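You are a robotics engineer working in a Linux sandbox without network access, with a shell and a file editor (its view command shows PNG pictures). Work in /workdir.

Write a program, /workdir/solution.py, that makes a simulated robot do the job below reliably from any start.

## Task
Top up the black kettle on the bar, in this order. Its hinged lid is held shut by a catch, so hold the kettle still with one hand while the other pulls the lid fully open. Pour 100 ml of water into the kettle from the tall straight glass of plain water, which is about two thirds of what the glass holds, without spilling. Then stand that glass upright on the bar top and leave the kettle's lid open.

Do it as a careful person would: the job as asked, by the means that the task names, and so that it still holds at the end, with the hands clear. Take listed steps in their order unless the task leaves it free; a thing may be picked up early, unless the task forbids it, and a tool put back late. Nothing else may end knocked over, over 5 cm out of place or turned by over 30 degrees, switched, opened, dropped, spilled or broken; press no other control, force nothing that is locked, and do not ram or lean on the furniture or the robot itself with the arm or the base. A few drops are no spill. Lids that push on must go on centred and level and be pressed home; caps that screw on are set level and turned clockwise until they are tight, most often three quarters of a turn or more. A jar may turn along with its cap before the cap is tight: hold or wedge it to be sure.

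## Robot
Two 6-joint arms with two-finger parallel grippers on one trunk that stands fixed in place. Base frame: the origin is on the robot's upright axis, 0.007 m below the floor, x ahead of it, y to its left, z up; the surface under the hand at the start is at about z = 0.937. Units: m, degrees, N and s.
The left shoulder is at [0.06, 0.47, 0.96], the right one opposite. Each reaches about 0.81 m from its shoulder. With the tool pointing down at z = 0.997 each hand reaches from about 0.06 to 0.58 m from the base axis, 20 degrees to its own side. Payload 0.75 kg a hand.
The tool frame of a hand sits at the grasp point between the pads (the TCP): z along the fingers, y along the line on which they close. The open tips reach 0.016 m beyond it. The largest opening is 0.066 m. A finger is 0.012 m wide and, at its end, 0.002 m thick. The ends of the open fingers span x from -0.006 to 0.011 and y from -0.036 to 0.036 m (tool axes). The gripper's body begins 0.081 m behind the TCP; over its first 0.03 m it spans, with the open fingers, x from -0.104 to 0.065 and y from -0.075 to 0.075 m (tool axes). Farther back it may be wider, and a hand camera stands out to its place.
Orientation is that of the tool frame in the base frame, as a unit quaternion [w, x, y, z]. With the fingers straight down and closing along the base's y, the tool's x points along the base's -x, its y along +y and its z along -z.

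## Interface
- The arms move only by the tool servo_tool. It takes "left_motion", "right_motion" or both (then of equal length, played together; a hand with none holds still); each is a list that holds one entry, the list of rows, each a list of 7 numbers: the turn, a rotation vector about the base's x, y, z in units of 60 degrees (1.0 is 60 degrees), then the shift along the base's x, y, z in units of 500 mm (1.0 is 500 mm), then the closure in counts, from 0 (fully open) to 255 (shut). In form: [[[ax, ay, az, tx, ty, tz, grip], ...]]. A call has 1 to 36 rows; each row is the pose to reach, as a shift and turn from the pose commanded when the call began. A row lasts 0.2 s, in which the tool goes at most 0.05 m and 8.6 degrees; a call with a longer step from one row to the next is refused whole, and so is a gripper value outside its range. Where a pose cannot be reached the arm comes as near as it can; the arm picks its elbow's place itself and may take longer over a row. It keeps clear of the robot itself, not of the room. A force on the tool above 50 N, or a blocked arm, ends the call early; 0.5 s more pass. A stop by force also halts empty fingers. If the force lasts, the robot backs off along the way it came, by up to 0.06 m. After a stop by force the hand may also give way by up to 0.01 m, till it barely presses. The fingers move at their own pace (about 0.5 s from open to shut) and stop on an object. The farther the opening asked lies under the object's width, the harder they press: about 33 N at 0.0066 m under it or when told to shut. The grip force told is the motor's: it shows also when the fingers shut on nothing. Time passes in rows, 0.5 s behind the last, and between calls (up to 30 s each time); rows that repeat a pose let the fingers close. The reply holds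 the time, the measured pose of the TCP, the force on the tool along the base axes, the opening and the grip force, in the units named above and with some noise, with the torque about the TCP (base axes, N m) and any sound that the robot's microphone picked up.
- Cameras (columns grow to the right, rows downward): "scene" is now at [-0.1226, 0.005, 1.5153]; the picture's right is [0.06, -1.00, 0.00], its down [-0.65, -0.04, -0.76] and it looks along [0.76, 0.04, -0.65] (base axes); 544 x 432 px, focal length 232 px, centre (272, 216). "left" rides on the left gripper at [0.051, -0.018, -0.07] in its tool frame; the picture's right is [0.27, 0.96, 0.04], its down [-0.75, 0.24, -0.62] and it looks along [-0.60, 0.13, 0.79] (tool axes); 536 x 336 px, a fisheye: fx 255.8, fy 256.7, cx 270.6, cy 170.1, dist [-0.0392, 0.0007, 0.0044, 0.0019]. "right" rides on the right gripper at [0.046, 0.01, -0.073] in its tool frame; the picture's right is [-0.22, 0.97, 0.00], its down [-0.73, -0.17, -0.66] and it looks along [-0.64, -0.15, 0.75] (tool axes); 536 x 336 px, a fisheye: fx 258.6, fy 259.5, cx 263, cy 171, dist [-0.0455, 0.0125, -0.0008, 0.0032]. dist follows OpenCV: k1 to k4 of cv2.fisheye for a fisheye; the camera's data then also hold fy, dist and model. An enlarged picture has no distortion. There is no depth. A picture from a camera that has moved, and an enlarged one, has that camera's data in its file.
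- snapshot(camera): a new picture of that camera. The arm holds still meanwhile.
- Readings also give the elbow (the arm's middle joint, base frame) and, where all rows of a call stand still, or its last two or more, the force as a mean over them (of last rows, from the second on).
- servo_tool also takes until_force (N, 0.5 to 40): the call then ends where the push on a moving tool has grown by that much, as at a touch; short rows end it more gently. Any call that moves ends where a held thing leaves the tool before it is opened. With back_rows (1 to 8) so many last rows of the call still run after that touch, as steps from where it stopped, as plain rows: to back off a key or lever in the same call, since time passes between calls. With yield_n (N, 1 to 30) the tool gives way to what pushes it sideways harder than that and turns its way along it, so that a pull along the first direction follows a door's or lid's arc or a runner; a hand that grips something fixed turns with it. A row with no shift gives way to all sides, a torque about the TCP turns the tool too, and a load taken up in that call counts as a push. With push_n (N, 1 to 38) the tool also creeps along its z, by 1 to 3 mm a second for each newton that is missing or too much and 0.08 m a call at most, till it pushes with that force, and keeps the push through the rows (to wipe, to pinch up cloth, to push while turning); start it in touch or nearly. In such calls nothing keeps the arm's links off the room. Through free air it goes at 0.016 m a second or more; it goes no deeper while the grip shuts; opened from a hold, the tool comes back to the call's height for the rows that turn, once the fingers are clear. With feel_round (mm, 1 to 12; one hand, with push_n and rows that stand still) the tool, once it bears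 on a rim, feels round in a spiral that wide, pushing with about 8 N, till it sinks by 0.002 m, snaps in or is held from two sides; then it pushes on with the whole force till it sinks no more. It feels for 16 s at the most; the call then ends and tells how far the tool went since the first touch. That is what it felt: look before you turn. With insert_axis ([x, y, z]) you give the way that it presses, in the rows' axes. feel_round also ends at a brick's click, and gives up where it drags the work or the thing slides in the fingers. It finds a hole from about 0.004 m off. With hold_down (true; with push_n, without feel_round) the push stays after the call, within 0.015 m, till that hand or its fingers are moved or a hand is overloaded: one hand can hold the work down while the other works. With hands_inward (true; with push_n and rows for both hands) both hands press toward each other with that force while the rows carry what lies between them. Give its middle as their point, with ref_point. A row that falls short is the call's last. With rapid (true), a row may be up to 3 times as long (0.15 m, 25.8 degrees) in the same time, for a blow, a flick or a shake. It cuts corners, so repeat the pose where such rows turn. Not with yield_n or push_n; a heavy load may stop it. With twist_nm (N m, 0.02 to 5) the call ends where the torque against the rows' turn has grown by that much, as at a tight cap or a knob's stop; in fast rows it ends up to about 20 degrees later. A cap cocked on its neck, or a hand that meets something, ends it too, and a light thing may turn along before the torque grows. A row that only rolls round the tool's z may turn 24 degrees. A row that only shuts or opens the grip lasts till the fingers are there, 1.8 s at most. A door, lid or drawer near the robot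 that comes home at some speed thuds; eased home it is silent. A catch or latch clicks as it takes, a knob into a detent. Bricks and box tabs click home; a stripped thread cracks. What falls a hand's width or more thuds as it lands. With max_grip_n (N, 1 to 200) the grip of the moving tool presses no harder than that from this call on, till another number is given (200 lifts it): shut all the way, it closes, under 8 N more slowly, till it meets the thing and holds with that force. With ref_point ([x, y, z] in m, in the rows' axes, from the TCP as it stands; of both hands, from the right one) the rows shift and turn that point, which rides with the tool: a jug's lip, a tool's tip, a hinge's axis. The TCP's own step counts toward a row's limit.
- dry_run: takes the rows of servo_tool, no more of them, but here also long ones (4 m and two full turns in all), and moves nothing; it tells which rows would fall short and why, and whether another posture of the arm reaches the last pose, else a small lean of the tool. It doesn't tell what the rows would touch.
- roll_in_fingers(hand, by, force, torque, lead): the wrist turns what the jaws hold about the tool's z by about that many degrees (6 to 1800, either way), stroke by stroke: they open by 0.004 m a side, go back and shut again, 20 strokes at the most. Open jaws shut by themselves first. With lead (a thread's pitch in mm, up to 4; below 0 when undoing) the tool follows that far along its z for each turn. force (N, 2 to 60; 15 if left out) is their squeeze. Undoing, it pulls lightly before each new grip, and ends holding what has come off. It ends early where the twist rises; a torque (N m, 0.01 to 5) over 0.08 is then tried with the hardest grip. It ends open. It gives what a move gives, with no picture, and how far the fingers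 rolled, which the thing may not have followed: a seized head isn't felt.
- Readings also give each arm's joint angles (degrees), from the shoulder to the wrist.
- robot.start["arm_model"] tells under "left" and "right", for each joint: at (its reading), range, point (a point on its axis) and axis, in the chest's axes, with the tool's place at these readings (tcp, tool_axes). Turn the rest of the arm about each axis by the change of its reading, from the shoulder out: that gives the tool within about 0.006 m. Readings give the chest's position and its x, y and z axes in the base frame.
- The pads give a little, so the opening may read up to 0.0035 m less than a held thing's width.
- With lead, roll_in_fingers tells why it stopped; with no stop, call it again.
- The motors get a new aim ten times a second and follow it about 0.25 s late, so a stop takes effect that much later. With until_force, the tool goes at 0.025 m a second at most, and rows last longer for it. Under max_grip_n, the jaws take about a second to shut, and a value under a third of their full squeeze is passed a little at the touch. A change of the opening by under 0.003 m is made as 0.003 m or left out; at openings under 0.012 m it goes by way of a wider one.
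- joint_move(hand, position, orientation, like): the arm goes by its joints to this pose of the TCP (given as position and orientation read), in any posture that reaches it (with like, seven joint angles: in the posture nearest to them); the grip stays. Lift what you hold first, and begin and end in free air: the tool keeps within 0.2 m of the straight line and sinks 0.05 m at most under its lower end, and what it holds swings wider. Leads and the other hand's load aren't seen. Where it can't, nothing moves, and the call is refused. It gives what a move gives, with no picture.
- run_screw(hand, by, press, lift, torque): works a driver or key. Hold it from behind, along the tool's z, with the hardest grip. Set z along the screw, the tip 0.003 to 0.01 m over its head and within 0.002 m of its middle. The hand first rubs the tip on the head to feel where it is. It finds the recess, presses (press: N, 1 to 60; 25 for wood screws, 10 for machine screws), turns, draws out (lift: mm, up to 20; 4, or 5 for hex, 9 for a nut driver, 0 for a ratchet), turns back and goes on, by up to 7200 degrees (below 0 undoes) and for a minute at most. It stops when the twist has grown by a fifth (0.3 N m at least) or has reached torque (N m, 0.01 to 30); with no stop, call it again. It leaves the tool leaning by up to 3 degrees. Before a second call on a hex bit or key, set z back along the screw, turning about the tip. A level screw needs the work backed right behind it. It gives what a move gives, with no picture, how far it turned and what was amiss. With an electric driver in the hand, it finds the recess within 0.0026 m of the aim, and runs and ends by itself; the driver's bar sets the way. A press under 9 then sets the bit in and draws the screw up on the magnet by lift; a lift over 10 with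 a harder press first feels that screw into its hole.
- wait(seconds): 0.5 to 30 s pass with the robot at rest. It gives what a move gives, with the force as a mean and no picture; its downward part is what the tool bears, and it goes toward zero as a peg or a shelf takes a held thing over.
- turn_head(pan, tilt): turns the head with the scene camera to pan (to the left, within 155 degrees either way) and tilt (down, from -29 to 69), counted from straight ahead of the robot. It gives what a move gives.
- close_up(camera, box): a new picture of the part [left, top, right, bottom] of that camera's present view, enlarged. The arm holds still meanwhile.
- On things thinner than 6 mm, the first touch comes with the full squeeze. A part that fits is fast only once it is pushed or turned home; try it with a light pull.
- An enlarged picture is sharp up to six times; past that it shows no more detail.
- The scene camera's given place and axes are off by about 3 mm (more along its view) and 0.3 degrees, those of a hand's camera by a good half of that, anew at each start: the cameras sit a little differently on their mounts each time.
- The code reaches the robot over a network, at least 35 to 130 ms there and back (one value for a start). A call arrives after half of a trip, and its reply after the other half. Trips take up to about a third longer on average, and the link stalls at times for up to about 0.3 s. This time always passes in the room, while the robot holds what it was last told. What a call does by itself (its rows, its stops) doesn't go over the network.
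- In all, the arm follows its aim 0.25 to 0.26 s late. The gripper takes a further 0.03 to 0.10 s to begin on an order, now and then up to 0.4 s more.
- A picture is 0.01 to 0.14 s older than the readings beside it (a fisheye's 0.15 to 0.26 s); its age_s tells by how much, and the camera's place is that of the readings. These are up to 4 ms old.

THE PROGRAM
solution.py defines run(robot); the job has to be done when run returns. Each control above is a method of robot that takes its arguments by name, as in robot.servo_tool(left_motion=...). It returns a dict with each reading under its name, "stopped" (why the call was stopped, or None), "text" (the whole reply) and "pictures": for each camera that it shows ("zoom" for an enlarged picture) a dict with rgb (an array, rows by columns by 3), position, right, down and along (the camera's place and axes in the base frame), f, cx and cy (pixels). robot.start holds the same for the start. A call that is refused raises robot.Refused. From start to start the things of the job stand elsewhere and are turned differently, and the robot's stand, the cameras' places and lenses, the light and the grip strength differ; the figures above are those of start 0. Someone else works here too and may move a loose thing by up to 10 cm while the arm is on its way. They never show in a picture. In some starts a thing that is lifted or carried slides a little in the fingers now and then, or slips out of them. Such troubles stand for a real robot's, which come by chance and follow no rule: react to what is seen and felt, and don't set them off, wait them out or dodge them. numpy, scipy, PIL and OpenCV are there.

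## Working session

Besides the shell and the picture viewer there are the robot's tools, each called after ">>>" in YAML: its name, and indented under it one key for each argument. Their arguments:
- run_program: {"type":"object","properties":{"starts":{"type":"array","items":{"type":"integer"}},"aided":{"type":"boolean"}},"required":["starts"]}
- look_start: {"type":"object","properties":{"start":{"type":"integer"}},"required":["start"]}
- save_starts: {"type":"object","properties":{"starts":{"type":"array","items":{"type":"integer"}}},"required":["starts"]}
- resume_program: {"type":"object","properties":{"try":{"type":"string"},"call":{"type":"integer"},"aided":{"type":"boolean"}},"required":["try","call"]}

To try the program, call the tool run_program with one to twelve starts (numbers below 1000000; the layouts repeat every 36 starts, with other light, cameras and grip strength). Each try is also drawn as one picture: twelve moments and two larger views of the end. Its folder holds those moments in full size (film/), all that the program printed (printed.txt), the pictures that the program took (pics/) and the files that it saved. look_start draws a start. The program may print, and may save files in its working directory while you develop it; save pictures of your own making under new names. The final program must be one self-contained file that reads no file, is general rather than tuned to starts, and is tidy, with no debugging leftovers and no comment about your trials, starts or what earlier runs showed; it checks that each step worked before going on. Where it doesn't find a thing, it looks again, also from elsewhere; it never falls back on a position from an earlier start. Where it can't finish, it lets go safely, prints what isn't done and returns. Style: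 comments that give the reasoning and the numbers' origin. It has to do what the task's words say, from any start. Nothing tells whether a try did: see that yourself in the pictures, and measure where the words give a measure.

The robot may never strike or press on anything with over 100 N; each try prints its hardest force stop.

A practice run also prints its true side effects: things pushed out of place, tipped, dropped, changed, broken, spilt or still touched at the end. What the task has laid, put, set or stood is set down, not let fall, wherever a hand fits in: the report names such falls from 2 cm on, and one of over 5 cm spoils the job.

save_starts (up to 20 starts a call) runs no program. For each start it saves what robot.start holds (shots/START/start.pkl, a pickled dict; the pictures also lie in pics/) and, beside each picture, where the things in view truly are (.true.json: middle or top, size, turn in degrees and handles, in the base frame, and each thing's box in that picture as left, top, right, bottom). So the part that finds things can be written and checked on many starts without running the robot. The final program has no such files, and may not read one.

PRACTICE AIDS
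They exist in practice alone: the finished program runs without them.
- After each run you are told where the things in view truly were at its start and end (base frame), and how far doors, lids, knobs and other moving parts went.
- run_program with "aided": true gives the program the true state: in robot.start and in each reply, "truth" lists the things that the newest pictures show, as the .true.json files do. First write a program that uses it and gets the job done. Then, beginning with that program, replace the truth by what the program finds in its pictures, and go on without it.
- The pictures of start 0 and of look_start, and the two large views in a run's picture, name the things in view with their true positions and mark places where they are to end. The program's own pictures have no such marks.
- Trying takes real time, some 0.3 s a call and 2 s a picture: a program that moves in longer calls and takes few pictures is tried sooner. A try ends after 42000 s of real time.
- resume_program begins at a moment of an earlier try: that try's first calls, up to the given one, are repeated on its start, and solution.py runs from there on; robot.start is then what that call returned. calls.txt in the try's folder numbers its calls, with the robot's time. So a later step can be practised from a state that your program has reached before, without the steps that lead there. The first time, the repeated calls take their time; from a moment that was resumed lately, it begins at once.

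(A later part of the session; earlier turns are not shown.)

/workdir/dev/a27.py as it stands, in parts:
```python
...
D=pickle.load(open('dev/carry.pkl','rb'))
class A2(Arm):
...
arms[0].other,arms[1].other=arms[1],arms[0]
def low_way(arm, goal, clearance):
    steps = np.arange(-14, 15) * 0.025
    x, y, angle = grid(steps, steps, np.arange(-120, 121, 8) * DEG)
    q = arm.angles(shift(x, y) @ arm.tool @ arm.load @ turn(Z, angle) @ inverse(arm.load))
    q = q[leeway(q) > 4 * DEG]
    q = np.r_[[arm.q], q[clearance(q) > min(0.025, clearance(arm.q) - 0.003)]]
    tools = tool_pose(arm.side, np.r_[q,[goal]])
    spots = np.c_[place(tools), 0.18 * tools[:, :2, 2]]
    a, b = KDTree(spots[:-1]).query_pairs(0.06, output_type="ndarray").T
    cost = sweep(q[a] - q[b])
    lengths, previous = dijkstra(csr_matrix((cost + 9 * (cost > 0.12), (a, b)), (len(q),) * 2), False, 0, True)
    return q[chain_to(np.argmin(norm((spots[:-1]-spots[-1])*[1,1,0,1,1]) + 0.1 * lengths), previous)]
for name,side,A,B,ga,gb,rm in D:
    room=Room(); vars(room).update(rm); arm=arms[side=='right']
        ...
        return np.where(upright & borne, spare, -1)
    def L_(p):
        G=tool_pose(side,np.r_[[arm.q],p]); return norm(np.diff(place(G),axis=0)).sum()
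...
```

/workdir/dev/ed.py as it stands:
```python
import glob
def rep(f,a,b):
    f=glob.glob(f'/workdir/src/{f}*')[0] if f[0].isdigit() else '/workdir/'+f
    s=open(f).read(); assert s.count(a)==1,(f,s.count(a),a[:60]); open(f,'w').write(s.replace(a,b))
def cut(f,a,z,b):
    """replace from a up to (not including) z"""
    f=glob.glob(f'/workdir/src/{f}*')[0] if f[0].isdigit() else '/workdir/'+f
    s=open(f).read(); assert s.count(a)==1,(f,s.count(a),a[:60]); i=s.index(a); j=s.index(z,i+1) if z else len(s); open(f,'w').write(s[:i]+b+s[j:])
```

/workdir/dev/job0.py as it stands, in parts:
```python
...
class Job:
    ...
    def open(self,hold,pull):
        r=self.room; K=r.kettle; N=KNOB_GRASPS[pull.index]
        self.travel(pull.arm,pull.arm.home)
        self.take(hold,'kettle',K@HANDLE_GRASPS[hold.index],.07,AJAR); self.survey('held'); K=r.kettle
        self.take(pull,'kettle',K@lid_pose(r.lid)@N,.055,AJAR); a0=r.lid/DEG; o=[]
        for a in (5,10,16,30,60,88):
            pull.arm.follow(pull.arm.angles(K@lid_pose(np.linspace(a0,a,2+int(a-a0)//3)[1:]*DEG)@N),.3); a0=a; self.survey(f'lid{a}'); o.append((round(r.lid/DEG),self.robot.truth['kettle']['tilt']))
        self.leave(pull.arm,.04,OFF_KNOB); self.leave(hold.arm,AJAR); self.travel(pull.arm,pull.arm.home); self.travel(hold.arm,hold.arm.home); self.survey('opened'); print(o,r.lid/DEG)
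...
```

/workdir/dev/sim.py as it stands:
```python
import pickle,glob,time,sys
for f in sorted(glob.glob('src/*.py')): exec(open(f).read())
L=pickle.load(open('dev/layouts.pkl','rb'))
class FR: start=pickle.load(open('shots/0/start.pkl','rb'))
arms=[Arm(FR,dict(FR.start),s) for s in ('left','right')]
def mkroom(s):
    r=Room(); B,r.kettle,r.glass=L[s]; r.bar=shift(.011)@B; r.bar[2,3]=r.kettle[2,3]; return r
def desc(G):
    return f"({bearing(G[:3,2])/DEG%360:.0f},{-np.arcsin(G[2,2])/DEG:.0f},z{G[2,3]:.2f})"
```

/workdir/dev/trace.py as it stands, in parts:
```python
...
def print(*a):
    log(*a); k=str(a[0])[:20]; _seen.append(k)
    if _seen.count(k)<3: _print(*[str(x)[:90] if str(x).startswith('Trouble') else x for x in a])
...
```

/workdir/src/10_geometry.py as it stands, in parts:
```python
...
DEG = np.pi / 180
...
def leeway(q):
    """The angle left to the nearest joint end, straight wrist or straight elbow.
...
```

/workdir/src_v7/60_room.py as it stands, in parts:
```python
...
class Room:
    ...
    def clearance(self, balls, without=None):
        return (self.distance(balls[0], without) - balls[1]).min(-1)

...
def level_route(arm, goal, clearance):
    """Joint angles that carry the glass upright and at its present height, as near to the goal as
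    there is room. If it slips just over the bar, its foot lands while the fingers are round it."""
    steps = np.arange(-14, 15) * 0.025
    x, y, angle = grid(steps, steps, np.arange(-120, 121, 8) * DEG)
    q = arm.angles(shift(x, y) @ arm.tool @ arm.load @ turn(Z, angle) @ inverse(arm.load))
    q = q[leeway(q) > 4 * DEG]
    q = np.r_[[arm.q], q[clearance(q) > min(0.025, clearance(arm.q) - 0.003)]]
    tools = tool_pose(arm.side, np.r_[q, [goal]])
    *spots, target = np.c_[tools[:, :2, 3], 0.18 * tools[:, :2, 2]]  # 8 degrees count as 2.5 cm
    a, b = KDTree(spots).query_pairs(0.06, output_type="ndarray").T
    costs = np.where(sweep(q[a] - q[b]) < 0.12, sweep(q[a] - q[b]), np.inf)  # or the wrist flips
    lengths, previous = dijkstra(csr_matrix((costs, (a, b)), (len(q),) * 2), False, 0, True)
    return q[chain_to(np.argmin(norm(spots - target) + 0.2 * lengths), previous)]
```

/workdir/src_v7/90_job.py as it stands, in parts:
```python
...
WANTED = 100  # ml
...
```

```bash
cd /workdir; tail -3 runs/090_start221/calls.txt | cut -c1-100; cat runs/090_start221/printed.txt | tail -3; dmesg 2>/dev/null | grep -i -E "oom|killed" | tail -2 | cut -c1-200; cat > dev/a29.py <<'EOF'
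import tracemalloc
s=open('dev/a27.py').read()
s=s[:s.index('def low_way')]+s[s.index('for name,side'):s.index('    def L_(p)')].replace(' in D:',' in D[18:26]+D[-3:]:')+'''    tracemalloc.start(); t=time.time(); p=level_route(arm,goal,clearance); print(len(p),tracemalloc.get_traced_memory()[1]>>20,'MB',round(time.time()-t,1),end=' | '); tracemalloc.stop()
'''
exec(s)
EOF
python3 dev/a29.py
```

```text
303 672.8 s servo_tool
304 673.9 s wait
305 674.0 s snapshot
2 1791 MB 3.2 | 15 1864 MB 1.6 | 7 3350 MB 3.9 | 4 1906 MB 1.7 | 7 2912 MB 2.8 | 3 2643 MB 2.7 | 5 1799 MB 1.6 | 3 2043 MB 2.0 | 5 1920 MB 1.9 | 7 3337 MB 4.6 | 8 2891 MB 2.6 | 
```

```bash
cd /workdir && python3 - <<'EOF'
exec(open('dev/ed.py').read())
rep('60','''    q = q[leeway(q) > 4 * DEG]
    q = np.r_[[arm.q], q[clearance(q) > min(0.025, clearance(arm.q) - 0.003)]]
''','''    q = np.r_[[arm.q], q[leeway(q) > 4 * DEG]]
    spare = np.concatenate([clearance(q[i:i + 200]) for i in range(0, len(q), 200)])  # saves memory
    q = q[spare > min(0.025, spare[0] - 0.003)]
''')
EOF
python3 dev/a29.py; echo; tail -8 dev/trace.py | cut -c1-220; cat dev/a24.py | cut -c1-200; for s in runs/088_* runs/089_* runs/090_*; do echo -n "${s:14}:$(awk '$4=="wait" && $2-p>3.9 && $2-p<5{n++} {p=$2} END{print n}' $s/calls.txt)/$(grep -o '[0-9]* ml' $s/printed.txt | cut -d' ' -f1) "; done
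```

```text
2 41 MB 1.9 | 15 41 MB 1.9 | 7 63 MB 3.6 | 4 41 MB 2.0 | 7 59 MB 3.0 | 3 47 MB 2.7 | 5 41 MB 1.9 | 3 41 MB 2.1 | 5 41 MB 2.0 | 7 63 MB 3.4 | 8 58 MB 2.8 | 
    global S,J
    if 'left' not in robot.start.get('pictures',{}) or 'scene' not in robot.start['pictures']: robot=_Start(robot)
    if STOP: f=Job.advance; Job.advance=lambda j:not STOP(j) and f(j)
    S=Spy(robot); J=Job(S)
    try: J.work()
    except Exception: print([l[:150] for l in _tb.format_exc().splitlines() if '^^' not in l][-7:])
    finally:
        print(*OUT,fm(np.array(_hl)*1e3+1.5),'scene',fm(np.array(_lv[:1]+[J.room.level])*1e3)); _pk.dump(PICS,open('pics.pkl','wb')); _pk.dump(MOVES,open('moves.pkl','wb'))
import glob,re,sys,numpy as np
R=[]
for pat in sys.argv[1:]:
  for f in sorted(glob.glob(f'runs/{pat}/log.txt')):
    s=open(f).read(); ev=re.findall(r'TIPPED ([\d.]+)|LEVEL ([\d.]+) expected ([\d.]+)',s); m=re.search(r'scene \[([\d.]+) ([\d.]+)\]',s)
    k=''.join('T' if e[0] else 'L' for e in ev)
    if k.startswith('LTLTL') and m:
        L0,e0=float(ev[0][1]),float(ev[0][2]); T1=float(ev[1][0]); L1=float(ev[2][1])+1.5; e1=float(ev[2][2])+1.5; T2=float(ev[3][0]); L2=float(ev[4][1])+1.5; e2=float(ev[4][2])+1.5
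        R.append((T1,L1,e1,T2,L2,e2,float(m[2]) if len(k)==5 else L2-.8,L0-e0,float(m[1])))
R=np.array(R); T1,L1,e1,T2,L2,e2,S,d0,F=R.T; tf=lambda L:76+(50.4-L)/3.4
c1=tf(e1); x=(L1-e1)/3.4; c2=tf(e2)+x
print(len(R),'first',F.mean(),F.std(),'L1-e1',(L1-e1).mean(),(L1-e1).std(),'hand-scene',(L2-S).mean(),(L2-S).std(),'T1-c1',(T1-c1).mean(),(T1-c1).std(),'T2-c2',(T2-c2).mean(),(T2-c2).std(),np.corrcoef
for nm,y in(('hand',L2),('scene',S),('mean',(S+L2)/2)):
  print(nm,'err now',(y-e2).mean().round(2),(y-e2).std().round(2))
  for n2,A in(('cmd',np.c_[c2*0+1,c2-81,x]),('meas',np.c_[c2*0+1,T2-81,T1-tf(L1)]),('meas+d0',np.c_[c2*0+1,T2-81,T1-tf(L1),d0])):
    b=np.linalg.lstsq(A,y,rcond=None)[0]; print('  ',n2,b.round(2),(y-A@b).std().round(2))
206:2/104 207:2/99 208:3/105 209:2/105 210:2/98 211:2/103 212:3/104 213:2/103 214:2/97 215:2/107 216:2/99 217:2/100 218:2/98 219:2/90 220:2/97 221:/ 222:2/99 223:2/104 224:2/98 225:2/106 226:3/106 227:2/98 228:3/105 229:3/110 
```

```bash
cd /workdir && cat mk.sh && grep -n "def pour" -A 95 src/90_job.py | head -220
```

```text
#!/bin/sh
cd /workdir
if [ "$1" = final ]; then cat src/*.py > solution.py; else cat src/*.py dev/spy.py dev/trace.py > solution.py; fi
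python -c "exec(open('solution.py').read())" && wc -l solution.py
29:    def poured(self):
30-        return ML_PER_M * (self.first_level - self.room.level) if self.first_level else 0.0
31-
32-    def work(self):
33-        """Go on till no step is due or patience runs out, and say what has come of it."""
34-        patience = 40  # a job takes 3 to 10 steps; when it runs out, the hands still get clear
35-        while patience > -10:
36-            try:
37-                if self.room.bar is None:
38-                    self.eyes.find_bar()
39-                self.clear_hands()
40-                self.survey()
41-                if patience <= 0 or not self.advance():
42-                    break
43-                patience, self.room.failures = patience - 1, 0
44-            except (Trouble, self.robot.Refused) as trouble:
45-                print(f"Trouble: {trouble}")
46-                patience, self.room.failures = patience - 3, self.room.failures + 1
47-        self.report()
48-
49-    def advance(self):
50-        """Do the next step; returns False where none is left."""
51-        room, arms = self.room, self.arms
52-        if room.lid < FULLY_OPEN:
53-            plan = plan_opening(room, arms, 0.45)
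54-            if plan:
55-                self.open_lid(*plan)
56-            elif ways(room, "kettle", arms, *HANDLE_GRASPS[room.lid]):
57-                self.move_kettle(plan_move(room, arms, lambda there: plan_opening(there, arms, 0.7)))
58-            else:
59-                self.move_kettle(plan_spin(room, arms), OFF_KNOB)
60-        elif self.poured < WANTED - 2 * NEAR_ENOUGH:
61-            way, liftable = plan_filling(room, arms, 0.35) or (None, False)
62-            if liftable:
63-                self.fill(way)
64-            elif way:
65-                self.lead(way, "glass", BACK)
66-            else:
67-                self.move_kettle(plan_move(room, arms, lambda there: plan_filling(there, arms, 0.65)))
68-        else:
69-            astray = room.astray(room.kettle)
70-            way = astray > 0.55 and plan_move(
71-                room, arms, lambda there: room.astray(there.kettle) < min(0.85, astray - 0.15))
72-            if not way and astray < 0.9:
73-                return False
74-            self.move_kettle(way)
75-        return True
76-
77-    def report(self):
78-        room = self.room
79-        undone = [text for text, done in (
80-            ("the lid is not open", room.lid == FULLY_OPEN),
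81-            (f"{self.poured:.0f} ml are poured, not {WANTED}", abs(self.poured - WANTED) < 15),
82-            ("the glass is not seen to stand on the bar", room.glass is not None and not room.carried),
83-            ("the kettle is not in its place", room.kettle is not None and room.astray(room.kettle) < 1),
84-        ) if not done]
85-        print(f"Not done: {'; '.join(undone)}." if undone else f"Done: about {self.poured:.0f} ml poured.")
86-
87-    def survey(self):
88-        """Find kettle and glass. The kettle's home is where it first stood or someone else put it."""
89-        room, before = self.room, self.untouched
90-        self.locate("kettle")
91-        if room.kettle_home is None:
92-            room.kettle_home = room.kettle
93-        elif before is not None and norm(place(room.kettle) - place(before)) > 0.015:
94-            room.kettle_home = room.kettle @ inverse(before) @ room.kettle_home
95-        self.untouched = room.kettle
96-        self.locate("glass")
97-
98-    def locate(self, thing):
99-        """Look where the thing was, then all over the bar, then from either side with the hands."""
100-        room, eyes, last = self.room, self.eyes, getattr(self.room, thing)
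101-        if last is not None and (eyes.share_shown(eyes.scene, thing, last) <= IN_VIEW and thing == "glass"
102-                                 or eyes.shows_at(thing, last)):
103-            return
104-        if thing == "glass":
105-            room.glass = None
106-        if eyes.search(thing):
107-            return
108-        for arm in self.arms:
109-            self.travel(arm, arm.angles(lookout(room, arm)))
110-            found = eyes.search_from(arm, thing)
111-            self.travel(arm, arm.rest)
112-            if found:
113-                return
114-        raise Trouble(f"the {thing} is not to be seen")
115-
116-    def travel(self, arm, goal, watched=(), planner=route):
117-        """Go to these joint angles past all things, with a held glass no more than 42 degrees over.
118-        Someone may move a thing by 10 cm, so a watched one gets a look before the arm is that near."""
119-        still = arm.other.balls(arm.other.q)
120-
121-        def clearance(q):
122-            balls = arm.balls(q)
123-            spare = np.minimum(self.room.clearance(balls), apart(balls, still))
124-            if arm.load is None:
--
301:    def pour(self, arm, style):
302-        """Pour about half, read the level, and pour the rest at the tilt that this has taught."""
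303-        def tip(end, step):
304-            start = tilt_of(arm.tool @ arm.load)
305-            tilts = np.linspace(start, end, 2 + int(abs(end - start) / step))[1:]
306-            tools = self.room.kettle @ tipped(*style, tilts) @ inverse(arm.load)
307-            arm.follow(arm.angles(tools), 0.5)
308-            arm.settle(tools[-1], 0.006)
309-
310-        # The level is known from the standing glass, so it tells how deep the glass hangs.
311-        self.first_level = self.first_level or self.room.level
312-        seeming_level = self.eyes.gauge(arm)
313-        arm.load = arm.load @ shift(z=seeming_level - self.room.level)
314-        extra = 0.0
315-        for aim in (55, WANTED, WANTED, WANTED):
316-            if self.poured < aim - NEAR_ENOUGH:
317-                self.eyes.check("kettle")
318-                level = self.first_level - aim / ML_PER_M
319-                tilt = min(tilt_for(level) + extra, MOST_TILT)
320-                try:
321-                    tip(DRY_TILT, 3 * DEG)
322-                    self.eyes.check_load(arm)
323-                    tip(tilt, 1 * DEG)
324-                    self.room.level = level
325-                    arm.wait(4)  # till the stream has dried up
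326-                finally:
327-                    tip(LEAST_TILT, 3 * DEG)
328-                self.room.level = self.eyes.gauge(arm)
329-                extra += 0.6 * (tilt_for(level) - tilt_for(self.room.level))  # part of a miss is noise
330-
331-    def set_down(self, arm, around):
332-        """Stand the glass at this place of the bar, or else as near to it as there is room."""
333-        room, (x, y) = self.room, grid(*[np.arange(-5, 6) * 0.03] * 2)
334-        for spot in shift(around[0] + x, around[1] + y, room.glass[2, 3])[np.argsort(np.hypot(x, y))]:
335-            there = room.but(glass=spot @ pose(room.glass[:3, :3]))
336-            clear = room.clearance(glass_balls(LIFT @ spot)) > 0.012 and from_edge(room, spot).min() > 0.05
337-            found = clear and glass_ways(there, arm, arm.load)
338-            if found:
339-                break
340-        else:
341-            raise Trouble("there is no room to stand the glass")
342-        self.travel(arm, found[0].q[-1])
343-        with suppress(Trouble):
344-            self.eyes.check_load(arm)
345-        room.glass = there.glass @ turn(Z, bearing(found[0].poses[3][:3, 2]))
346-        tool = room.glass @ inverse(arm.load)
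347-        # The arm is soft, a third of a newton a millimetre, so it can feel its way down.
348-        steps = [arm.tool, *shift(z=np.arange(0.018, room.bar[2, 3] - tool[2, 3] - 0.02, -0.007)) @ tool]
349-        for pair in zip(steps, steps[1:]):
350-            arm.glide_through(pair, 0.12)
351-            if arm.propped:
352-                return
353-        raise Trouble("the glass does not come to stand")
354-
355-
356-def run(robot):
357-    Job(robot).work()
```

```bash
cd /workdir; wc -l src/*.py; ls runs | tail -5
```

```text
  219 src/10_geometry.py
  220 src/20_vision.py
  110 src/30_kettle.py
   64 src/40_glass.py
  222 src/50_arm.py
  164 src/60_room.py
  108 src/65_find.py
  278 src/70_plans.py
  187 src/80_eyes.py
  357 src/90_job.py
 1929 total
090_start225
090_start226
090_start227
090_start228
090_start229
```

```bash
cd /workdir && python - <<'E'
exec(open('dev/ed.py').read())
rep('90', "        for aim in (55, WANTED, WANTED, WANTED):\n", "        for aim in (55, WANTED, WANTED - 2, WANTED - 2):  # a reading that falls short tends to be too low\n")
E
awk 'length>108' src/*.py; ./mk.sh final; rm -rf src_v8; cp -r src src_v8; cp solution.py solution_v8.py; sed -n 1,28p src/90_job.py
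```

```text
1929 solution.py
# ---------------------------------------------------------------- the job
WANTED = 100  # ml
NEAR_ENOUGH = 5  # ml, what the level can be read to; twice as much is worth taking the glass again
ML_PER_M = 2600  # the glass's inner section, of radius 28.8 mm
DRY_TILT = 55 * DEG  # nothing runs out yet
SAFE_DROP = 1.5 * DEG  # if the kettle drops back onto its foot by 2 degrees, its lid falls shut
BACK = (shift(z=-0.1),)


def tilt_for(level):
    """The tilt that leaves this level in the glass: 76.8 degrees for 50 mm, and 3.4 mm a degree."""
    return (76.8 + (0.05 - level) / 0.0034) * DEG


class Job:
    """Looks at the bar, does the next step that is due, clears the hands, and looks again. So
    each step is checked by the next look, and what went wrong is due once more."""

    def __init__(self, robot):
        self.robot, self.room, readings = robot, Room(), dict(robot.start)
        self.arms = left, right = [Arm(robot, readings, side) for side in SHOULDER]
        left.other, right.other = right, left
        self.eyes = Eyes(robot, self.room, self.arms)
        self.engaged = []  # for each hand at a thing: its arm, its opening and its steps back
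        self.first_level = None  # of the water, when the glass was first lifted
        self.untouched = None  # the kettle's pose at the last survey, till a hand takes it

    @property
```

>>> run_program:
  starts: [257,230,231,232,233,234]

```text
start 257: the program ran to its end; ended at 914 s after 396 calls; force stops 0; side effects: none; picture: runs/091_start257/film.png
truly, at the start (base frame, m): kettle middle [0.564, -0.18, 1.033], turned 20.0 degrees; kettle lid middle [0.538, -0.189, 1.134], turned to -0.0 degrees (shut 0.0, open 82.0); tall glass middle [0.478, 0.109, 1.01], turned -118.0 degrees; bar top top [0.702, -0.064, 0.935], turned -93.0 degrees; light switch rocker middle [0.524, -0.815, 1.298], turned to 7.0 degrees (shut -7.0, open 7.0)
truly, at the end (base frame, m): kettle middle [0.531, -0.176, 1.033], turned 4.0 degrees; kettle lid middle [0.553, -0.174, 1.191], turned to 81.9 degrees (shut 0.0, open 82.0); tall glass middle [0.458, 0.238, 1.01], turned -116.0 degrees; bar top top [0.702, -0.064, 0.935], turned -93.0 degrees
truly, parts that move: kettle lid turns from 0 (shut) to 82 (open) degrees: -0 at the start, -0 to 82 on the way, 81.9 at the end; light switch rocker turns from -7 (shut) to 7 (open) degrees: 7 at the start, 7 to 7 on the way, 7 at the end; right bar cupboard drawer slides from 0 (shut) to 455 (open) mm: 0 at the start, 0 to 0 on the way, 0 at the end; kettle switch turns from 0 (shut) to 14 (open) degrees: -0 at the start, -0 to -0 on the way, 0 at the end; gift box lid turns from 0 (shut) to 170 (open) degrees: -0 at the start, -0 to -0 on the way, -0 at the end; top left bar cupboard drawer slides from 0 (shut) to 455 (open) mm: 0 at the start, 0 to 0 on the way, 0 at the end; second left bar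 cupboard drawer slides from 0 (shut) to 455 (open) mm: 0 at the start, 0 to 0 on the way, 0 at the end
Done: about 103 ml poured.

start 230: the program ran to its end; ended at 643 s after 275 calls; force stops 0; side effects: none; picture: runs/091_start230/film.png
truly, at the start (base frame, m): kettle middle [0.498, -0.084, 1.033], turned 105.0 degrees; kettle lid middle [0.505, -0.111, 1.133], turned to -0.0 degrees (shut 0.0, open 82.0); tall glass middle [0.587, 0.092, 1.01], turned -165.0 degrees; light switch rocker middle [0.437, -0.833, 1.298], turned to 7.0 degrees (shut -7.0, open 7.0); hip flask cap middle [0.694, -0.491, 1.027], turned -113.0 degrees; right bar cupboard drawer middle [0.486, -0.376, 0.782], slid to 0.0 (shut 0.0, open 0.455); round hip flask middle [0.694, -0.491, 0.982], turned -113.0 degrees
truly, at the end (base frame, m): kettle middle [0.502, -0.064, 1.033], turned 119.0 degrees; kettle lid middle [0.491, -0.045, 1.191], turned to 81.8 degrees (shut 0.0, open 82.0); tall glass middle [0.586, 0.093, 1.01], turned -163.0 degrees; light switch rocker middle [0.437, -0.833, 1.298], turned to 7.0 degrees (shut -7.0, open 7.0)
truly, parts that move: kettle lid turns from 0 (shut) to 82 (open) degrees: -0 at the start, -0 to 82 on the way, 81.8 at the end; light switch rocker turns from -7 (shut) to 7 (open) degrees: 7 at the start, 7 to 7 on the way, 7 at the end; right bar cupboard drawer slides from 0 (shut) to 455 (open) mm: 0 at the start, 0 to 0 on the way, 0 at the end; kettle switch turns from 0 (shut) to 14 (open) degrees: -0 at the start, -0 to -0 on the way, 0 at the end; top left bar cupboard drawer slides from 0 (shut) to 455 (open) mm: 0 at the start, 0 to 0 on the way, 0 at the end; second left bar cupboard drawer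 slides from 0 (shut) to 455 (open) mm: 0 at the start, 0 to 0 on the way, 0 at the end; gift box lid turns from 0 (shut) to 170 (open) degrees: -0 at the start, -0 to -0 on the way, -0 at the end; atomiser button slides from 0 (shut) to 4 (open) mm: -0 at the start, -0 to -0 on the way, -0 at the end
Done: about 104 ml poured.

start 231: the program ran to its end; ended at 668 s after 271 calls; force stops 0; side effects: none; picture: runs/091_start231/film.png
truly, at the start (base frame, m): kettle middle [0.445, -0.063, 1.029], turned 136.0 degrees; kettle lid middle [0.465, -0.082, 1.13], turned to -0.0 degrees (shut 0.0, open 82.0); tall glass middle [0.722, 0.189, 1.006], turned -117.0 degrees; bar top top [0.679, 0.054, 0.931], turned -84.0 degrees; light switch rocker middle [0.625, -0.716, 1.294], turned to 7.0 degrees (shut -7.0, open 7.0)
truly, at the end (base frame, m): kettle middle [0.443, -0.059, 1.029], turned 134.0 degrees; kettle lid middle [0.427, -0.044, 1.187], turned to 81.8 degrees (shut 0.0, open 82.0); tall glass middle [0.649, 0.259, 1.006], turned -114.0 degrees; bar top top [0.679, 0.054, 0.931], turned -84.0 degrees
truly, parts that move: kettle lid turns from 0 (shut) to 82 (open) degrees: -0 at the start, -0 to 82 on the way, 81.8 at the end; light switch rocker turns from -7 (shut) to 7 (open) degrees: 7 at the start, 7 to 7 on the way, 7 at the end; kettle switch turns from 0 (shut) to 14 (open) degrees: -0 at the start, -0 to -0 on the way, 0 at the end; top left bar cupboard drawer slides from 0 (shut) to 455 (open) mm: 0 at the start, 0 to 0 on the way, 0 at the end; right bar cupboard drawer slides from 0 (shut) to 455 (open) mm: 0 at the start, 0 to 0 on the way, 0 at the end; second left bar cupboard drawer slides from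 0 (shut) to 455 (open) mm: 0 at the start, 0 to 0 on the way, 0 at the end; atomiser button slides from 0 (shut) to 4 (open) mm: -0 at the start, -0 to -0 on the way, -0 at the end
Done: about 99 ml poured.

start 232: the program ran to its end; ended at 568 s after 244 calls; force stops 0; side effects: none; picture: runs/091_start232/film.png
truly, at the start (base frame, m): kettle middle [0.503, -0.023, 1.036], turned -18.0 degrees; kettle lid middle [0.477, -0.014, 1.137], turned to -0.0 degrees (shut 0.0, open 82.0); tall glass middle [0.693, 0.104, 1.014], turned 118.0 degrees; bar top top [0.762, -0.069, 0.939], turned -90.0 degrees; kettle switch middle [0.496, -0.122, 0.961], turned to -0.0 degrees (shut 0.0, open 14.0)
truly, at the end (base frame, m): kettle middle [0.508, -0.021, 1.036], turned -25.0 degrees; kettle lid middle [0.528, -0.029, 1.195], turned to 81.8 degrees (shut 0.0, open 82.0); tall glass middle [0.629, 0.179, 1.014], turned 119.0 degrees; bar top top [0.762, -0.069, 0.939], turned -90.0 degrees
truly, parts that move: kettle lid turns from 0 (shut) to 82 (open) degrees: -0 at the start, -0 to 82 on the way, 81.8 at the end; kettle switch turns from 0 (shut) to 14 (open) degrees: -0 at the start, -0 to -0 on the way, 0 at the end; gift box lid turns from 0 (shut) to 170 (open) degrees: -0 at the start, -0 to -0 on the way, -0 at the end; right bar cupboard drawer slides from 0 (shut) to 455 (open) mm: 0 at the start, 0 to 0 on the way, 0 at the end; top left bar cupboard drawer slides from 0 (shut) to 455 (open) mm: 0 at the start, 0 to 0 on the way, 0 at the end; second left bar cupboard drawer slides from 0 (shut) to 455 (open) mm: 0 at the start, 0 to 0 on the way, 0 at the end
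Done: about 105 ml poured.

start 233: the program ran to its end; ended at 1153 s after 531 calls; force stops 0; side effects: none; picture: runs/091_start233/film.png
truly, at the start (base frame, m): kettle middle [0.495, -0.026, 1.035], turned -16.0 degrees; kettle lid middle [0.468, -0.018, 1.135], turned to -0.0 degrees (shut 0.0, open 82.0); tall glass middle [0.483, 0.174, 1.012], turned 176.0 degrees; bar top top [0.654, 0.098, 0.937], turned -95.0 degrees; light switch rocker middle [0.448, -0.645, 1.3], turned to 7.0 degrees (shut -7.0, open 7.0); kettle switch middle [0.491, -0.126, 0.959], turned to -0.0 degrees (shut 0.0, open 14.0); hip flask cap middle [0.701, -0.327, 1.029], turned -140.0 degrees
truly, at the end (base frame, m): kettle middle [0.495, -0.029, 1.035], turned -17.0 degrees; kettle lid middle [0.516, -0.035, 1.193], turned to 81.9 degrees (shut 0.0, open 82.0); tall glass middle [0.485, 0.181, 1.012], turned 178.0 degrees; bar top top [0.654, 0.098, 0.937], turned -95.0 degrees; light switch rocker middle [0.448, -0.645, 1.3], turned to 7.0 degrees (shut -7.0, open 7.0)
truly, parts that move: kettle lid turns from 0 (shut) to 82 (open) degrees: -0 at the start, -0 to 82 on the way, 81.9 at the end; light switch rocker turns from -7 (shut) to 7 (open) degrees: 7 at the start, 7 to 7 on the way, 7 at the end; kettle switch turns from 0 (shut) to 14 (open) degrees: -0 at the start, -0 to -0 on the way, 0 at the end; gift box lid turns from 0 (shut) to 170 (open) degrees: -0 at the start, -0 to -0 on the way, -0 at the end; right bar cupboard drawer slides from 0 (shut) to 455 (open) mm: 0 at the start, 0 to 0 on the way, 0 at the end; top left bar cupboard drawer slides from 0 (shut) to 455 (open) mm: 0 at the start, 0 to 0 on the way,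 0 at the end; second left bar cupboard drawer slides from 0 (shut) to 455 (open) mm: 0 at the start, 0 to 0 on the way, 0 at the end
Trouble: stopped in row 2 (left hand): the held thing left the tool; the commanded pose is now the measured one
Trouble: stopped in row 4 (left hand): the held thing left the tool; the commanded pose is now the measured one
Trouble: stopped in row 4 (left hand): the held thing left the tool; the commanded pose is now the measured one
Trouble: the glass has slid by 29 mm in the fingers
Done: about 109 ml poured.

start 234: the program ran to its end; ended at 649 s after 292 calls; force stops 0; side effects: none; picture: runs/091_start234/film.png
truly, at the start (base frame, m): kettle middle [0.573, -0.18, 1.022], turned -77.0 degrees; kettle lid middle [0.567, -0.153, 1.123], turned to -0.0 degrees (shut 0.0, open 82.0); tall glass middle [0.693, 0.313, 0.999], turned -83.0 degrees; bar top top [0.781, 0.019, 0.924], turned -96.0 degrees; kettle switch middle [0.484, -0.225, 0.946], turned to -0.0 degrees (shut 0.0, open 14.0); light switch rocker middle [0.573, -0.724, 1.287], turned to 7.0 degrees (shut -7.0, open 7.0)
truly, at the end (base frame, m): kettle middle [0.582, -0.176, 1.022], turned -84.0 degrees; kettle lid middle [0.585, -0.198, 1.181], turned to 81.8 degrees (shut 0.0, open 82.0); tall glass middle [0.69, 0.311, 0.999], turned -78.0 degrees; bar top top [0.781, 0.019, 0.924], turned -96.0 degrees; kettle switch middle [0.489, -0.211, 0.946], turned to 0.0 degrees (shut 0.0, open 14.0)
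truly, parts that move: kettle lid turns from 0 (shut) to 82 (open) degrees: -0 at the start, -0 to 82 on the way, 81.8 at the end; kettle switch turns from 0 (shut) to 14 (open) degrees: -0 at the start, -0 to -0 on the way, 0 at the end; light switch rocker turns from -7 (shut) to 7 (open) degrees: 7 at the start, 7 to 7 on the way, 7 at the end; gift box lid turns from 0 (shut) to 170 (open) degrees: -0 at the start, -0 to -0 on the way, -0 at the end; right bar cupboard drawer slides from 0 (shut) to 455 (open) mm: 0 at the start, 0 to 0 on the way, 0 at the end; top left bar cupboard drawer slides from 0 (shut) to 455 (open) mm: 0 at the start, 0 to 0 on the way, 0 at the end; second left bar cupboard drawer slides from 0 (shut) to 455 (open) mm: 0 at the start, 0 to 0 on the way, 0 at the end
Done: about 102 ml poured.
```

```bash
cd /workdir; ls runs/091_start233; grep -n -i "left the\|stop" runs/091_start233/calls.txt | cut -c1-200 | head; sed -n 1,3p runs/091_start233/calls.txt | cut -c1-200
```

```text
calls.txt
film
film.png
pics
printed.txt
solution.py
1 3.6 s servo_tool
2 6.2 s servo_tool
3 6.2 s close_up
```

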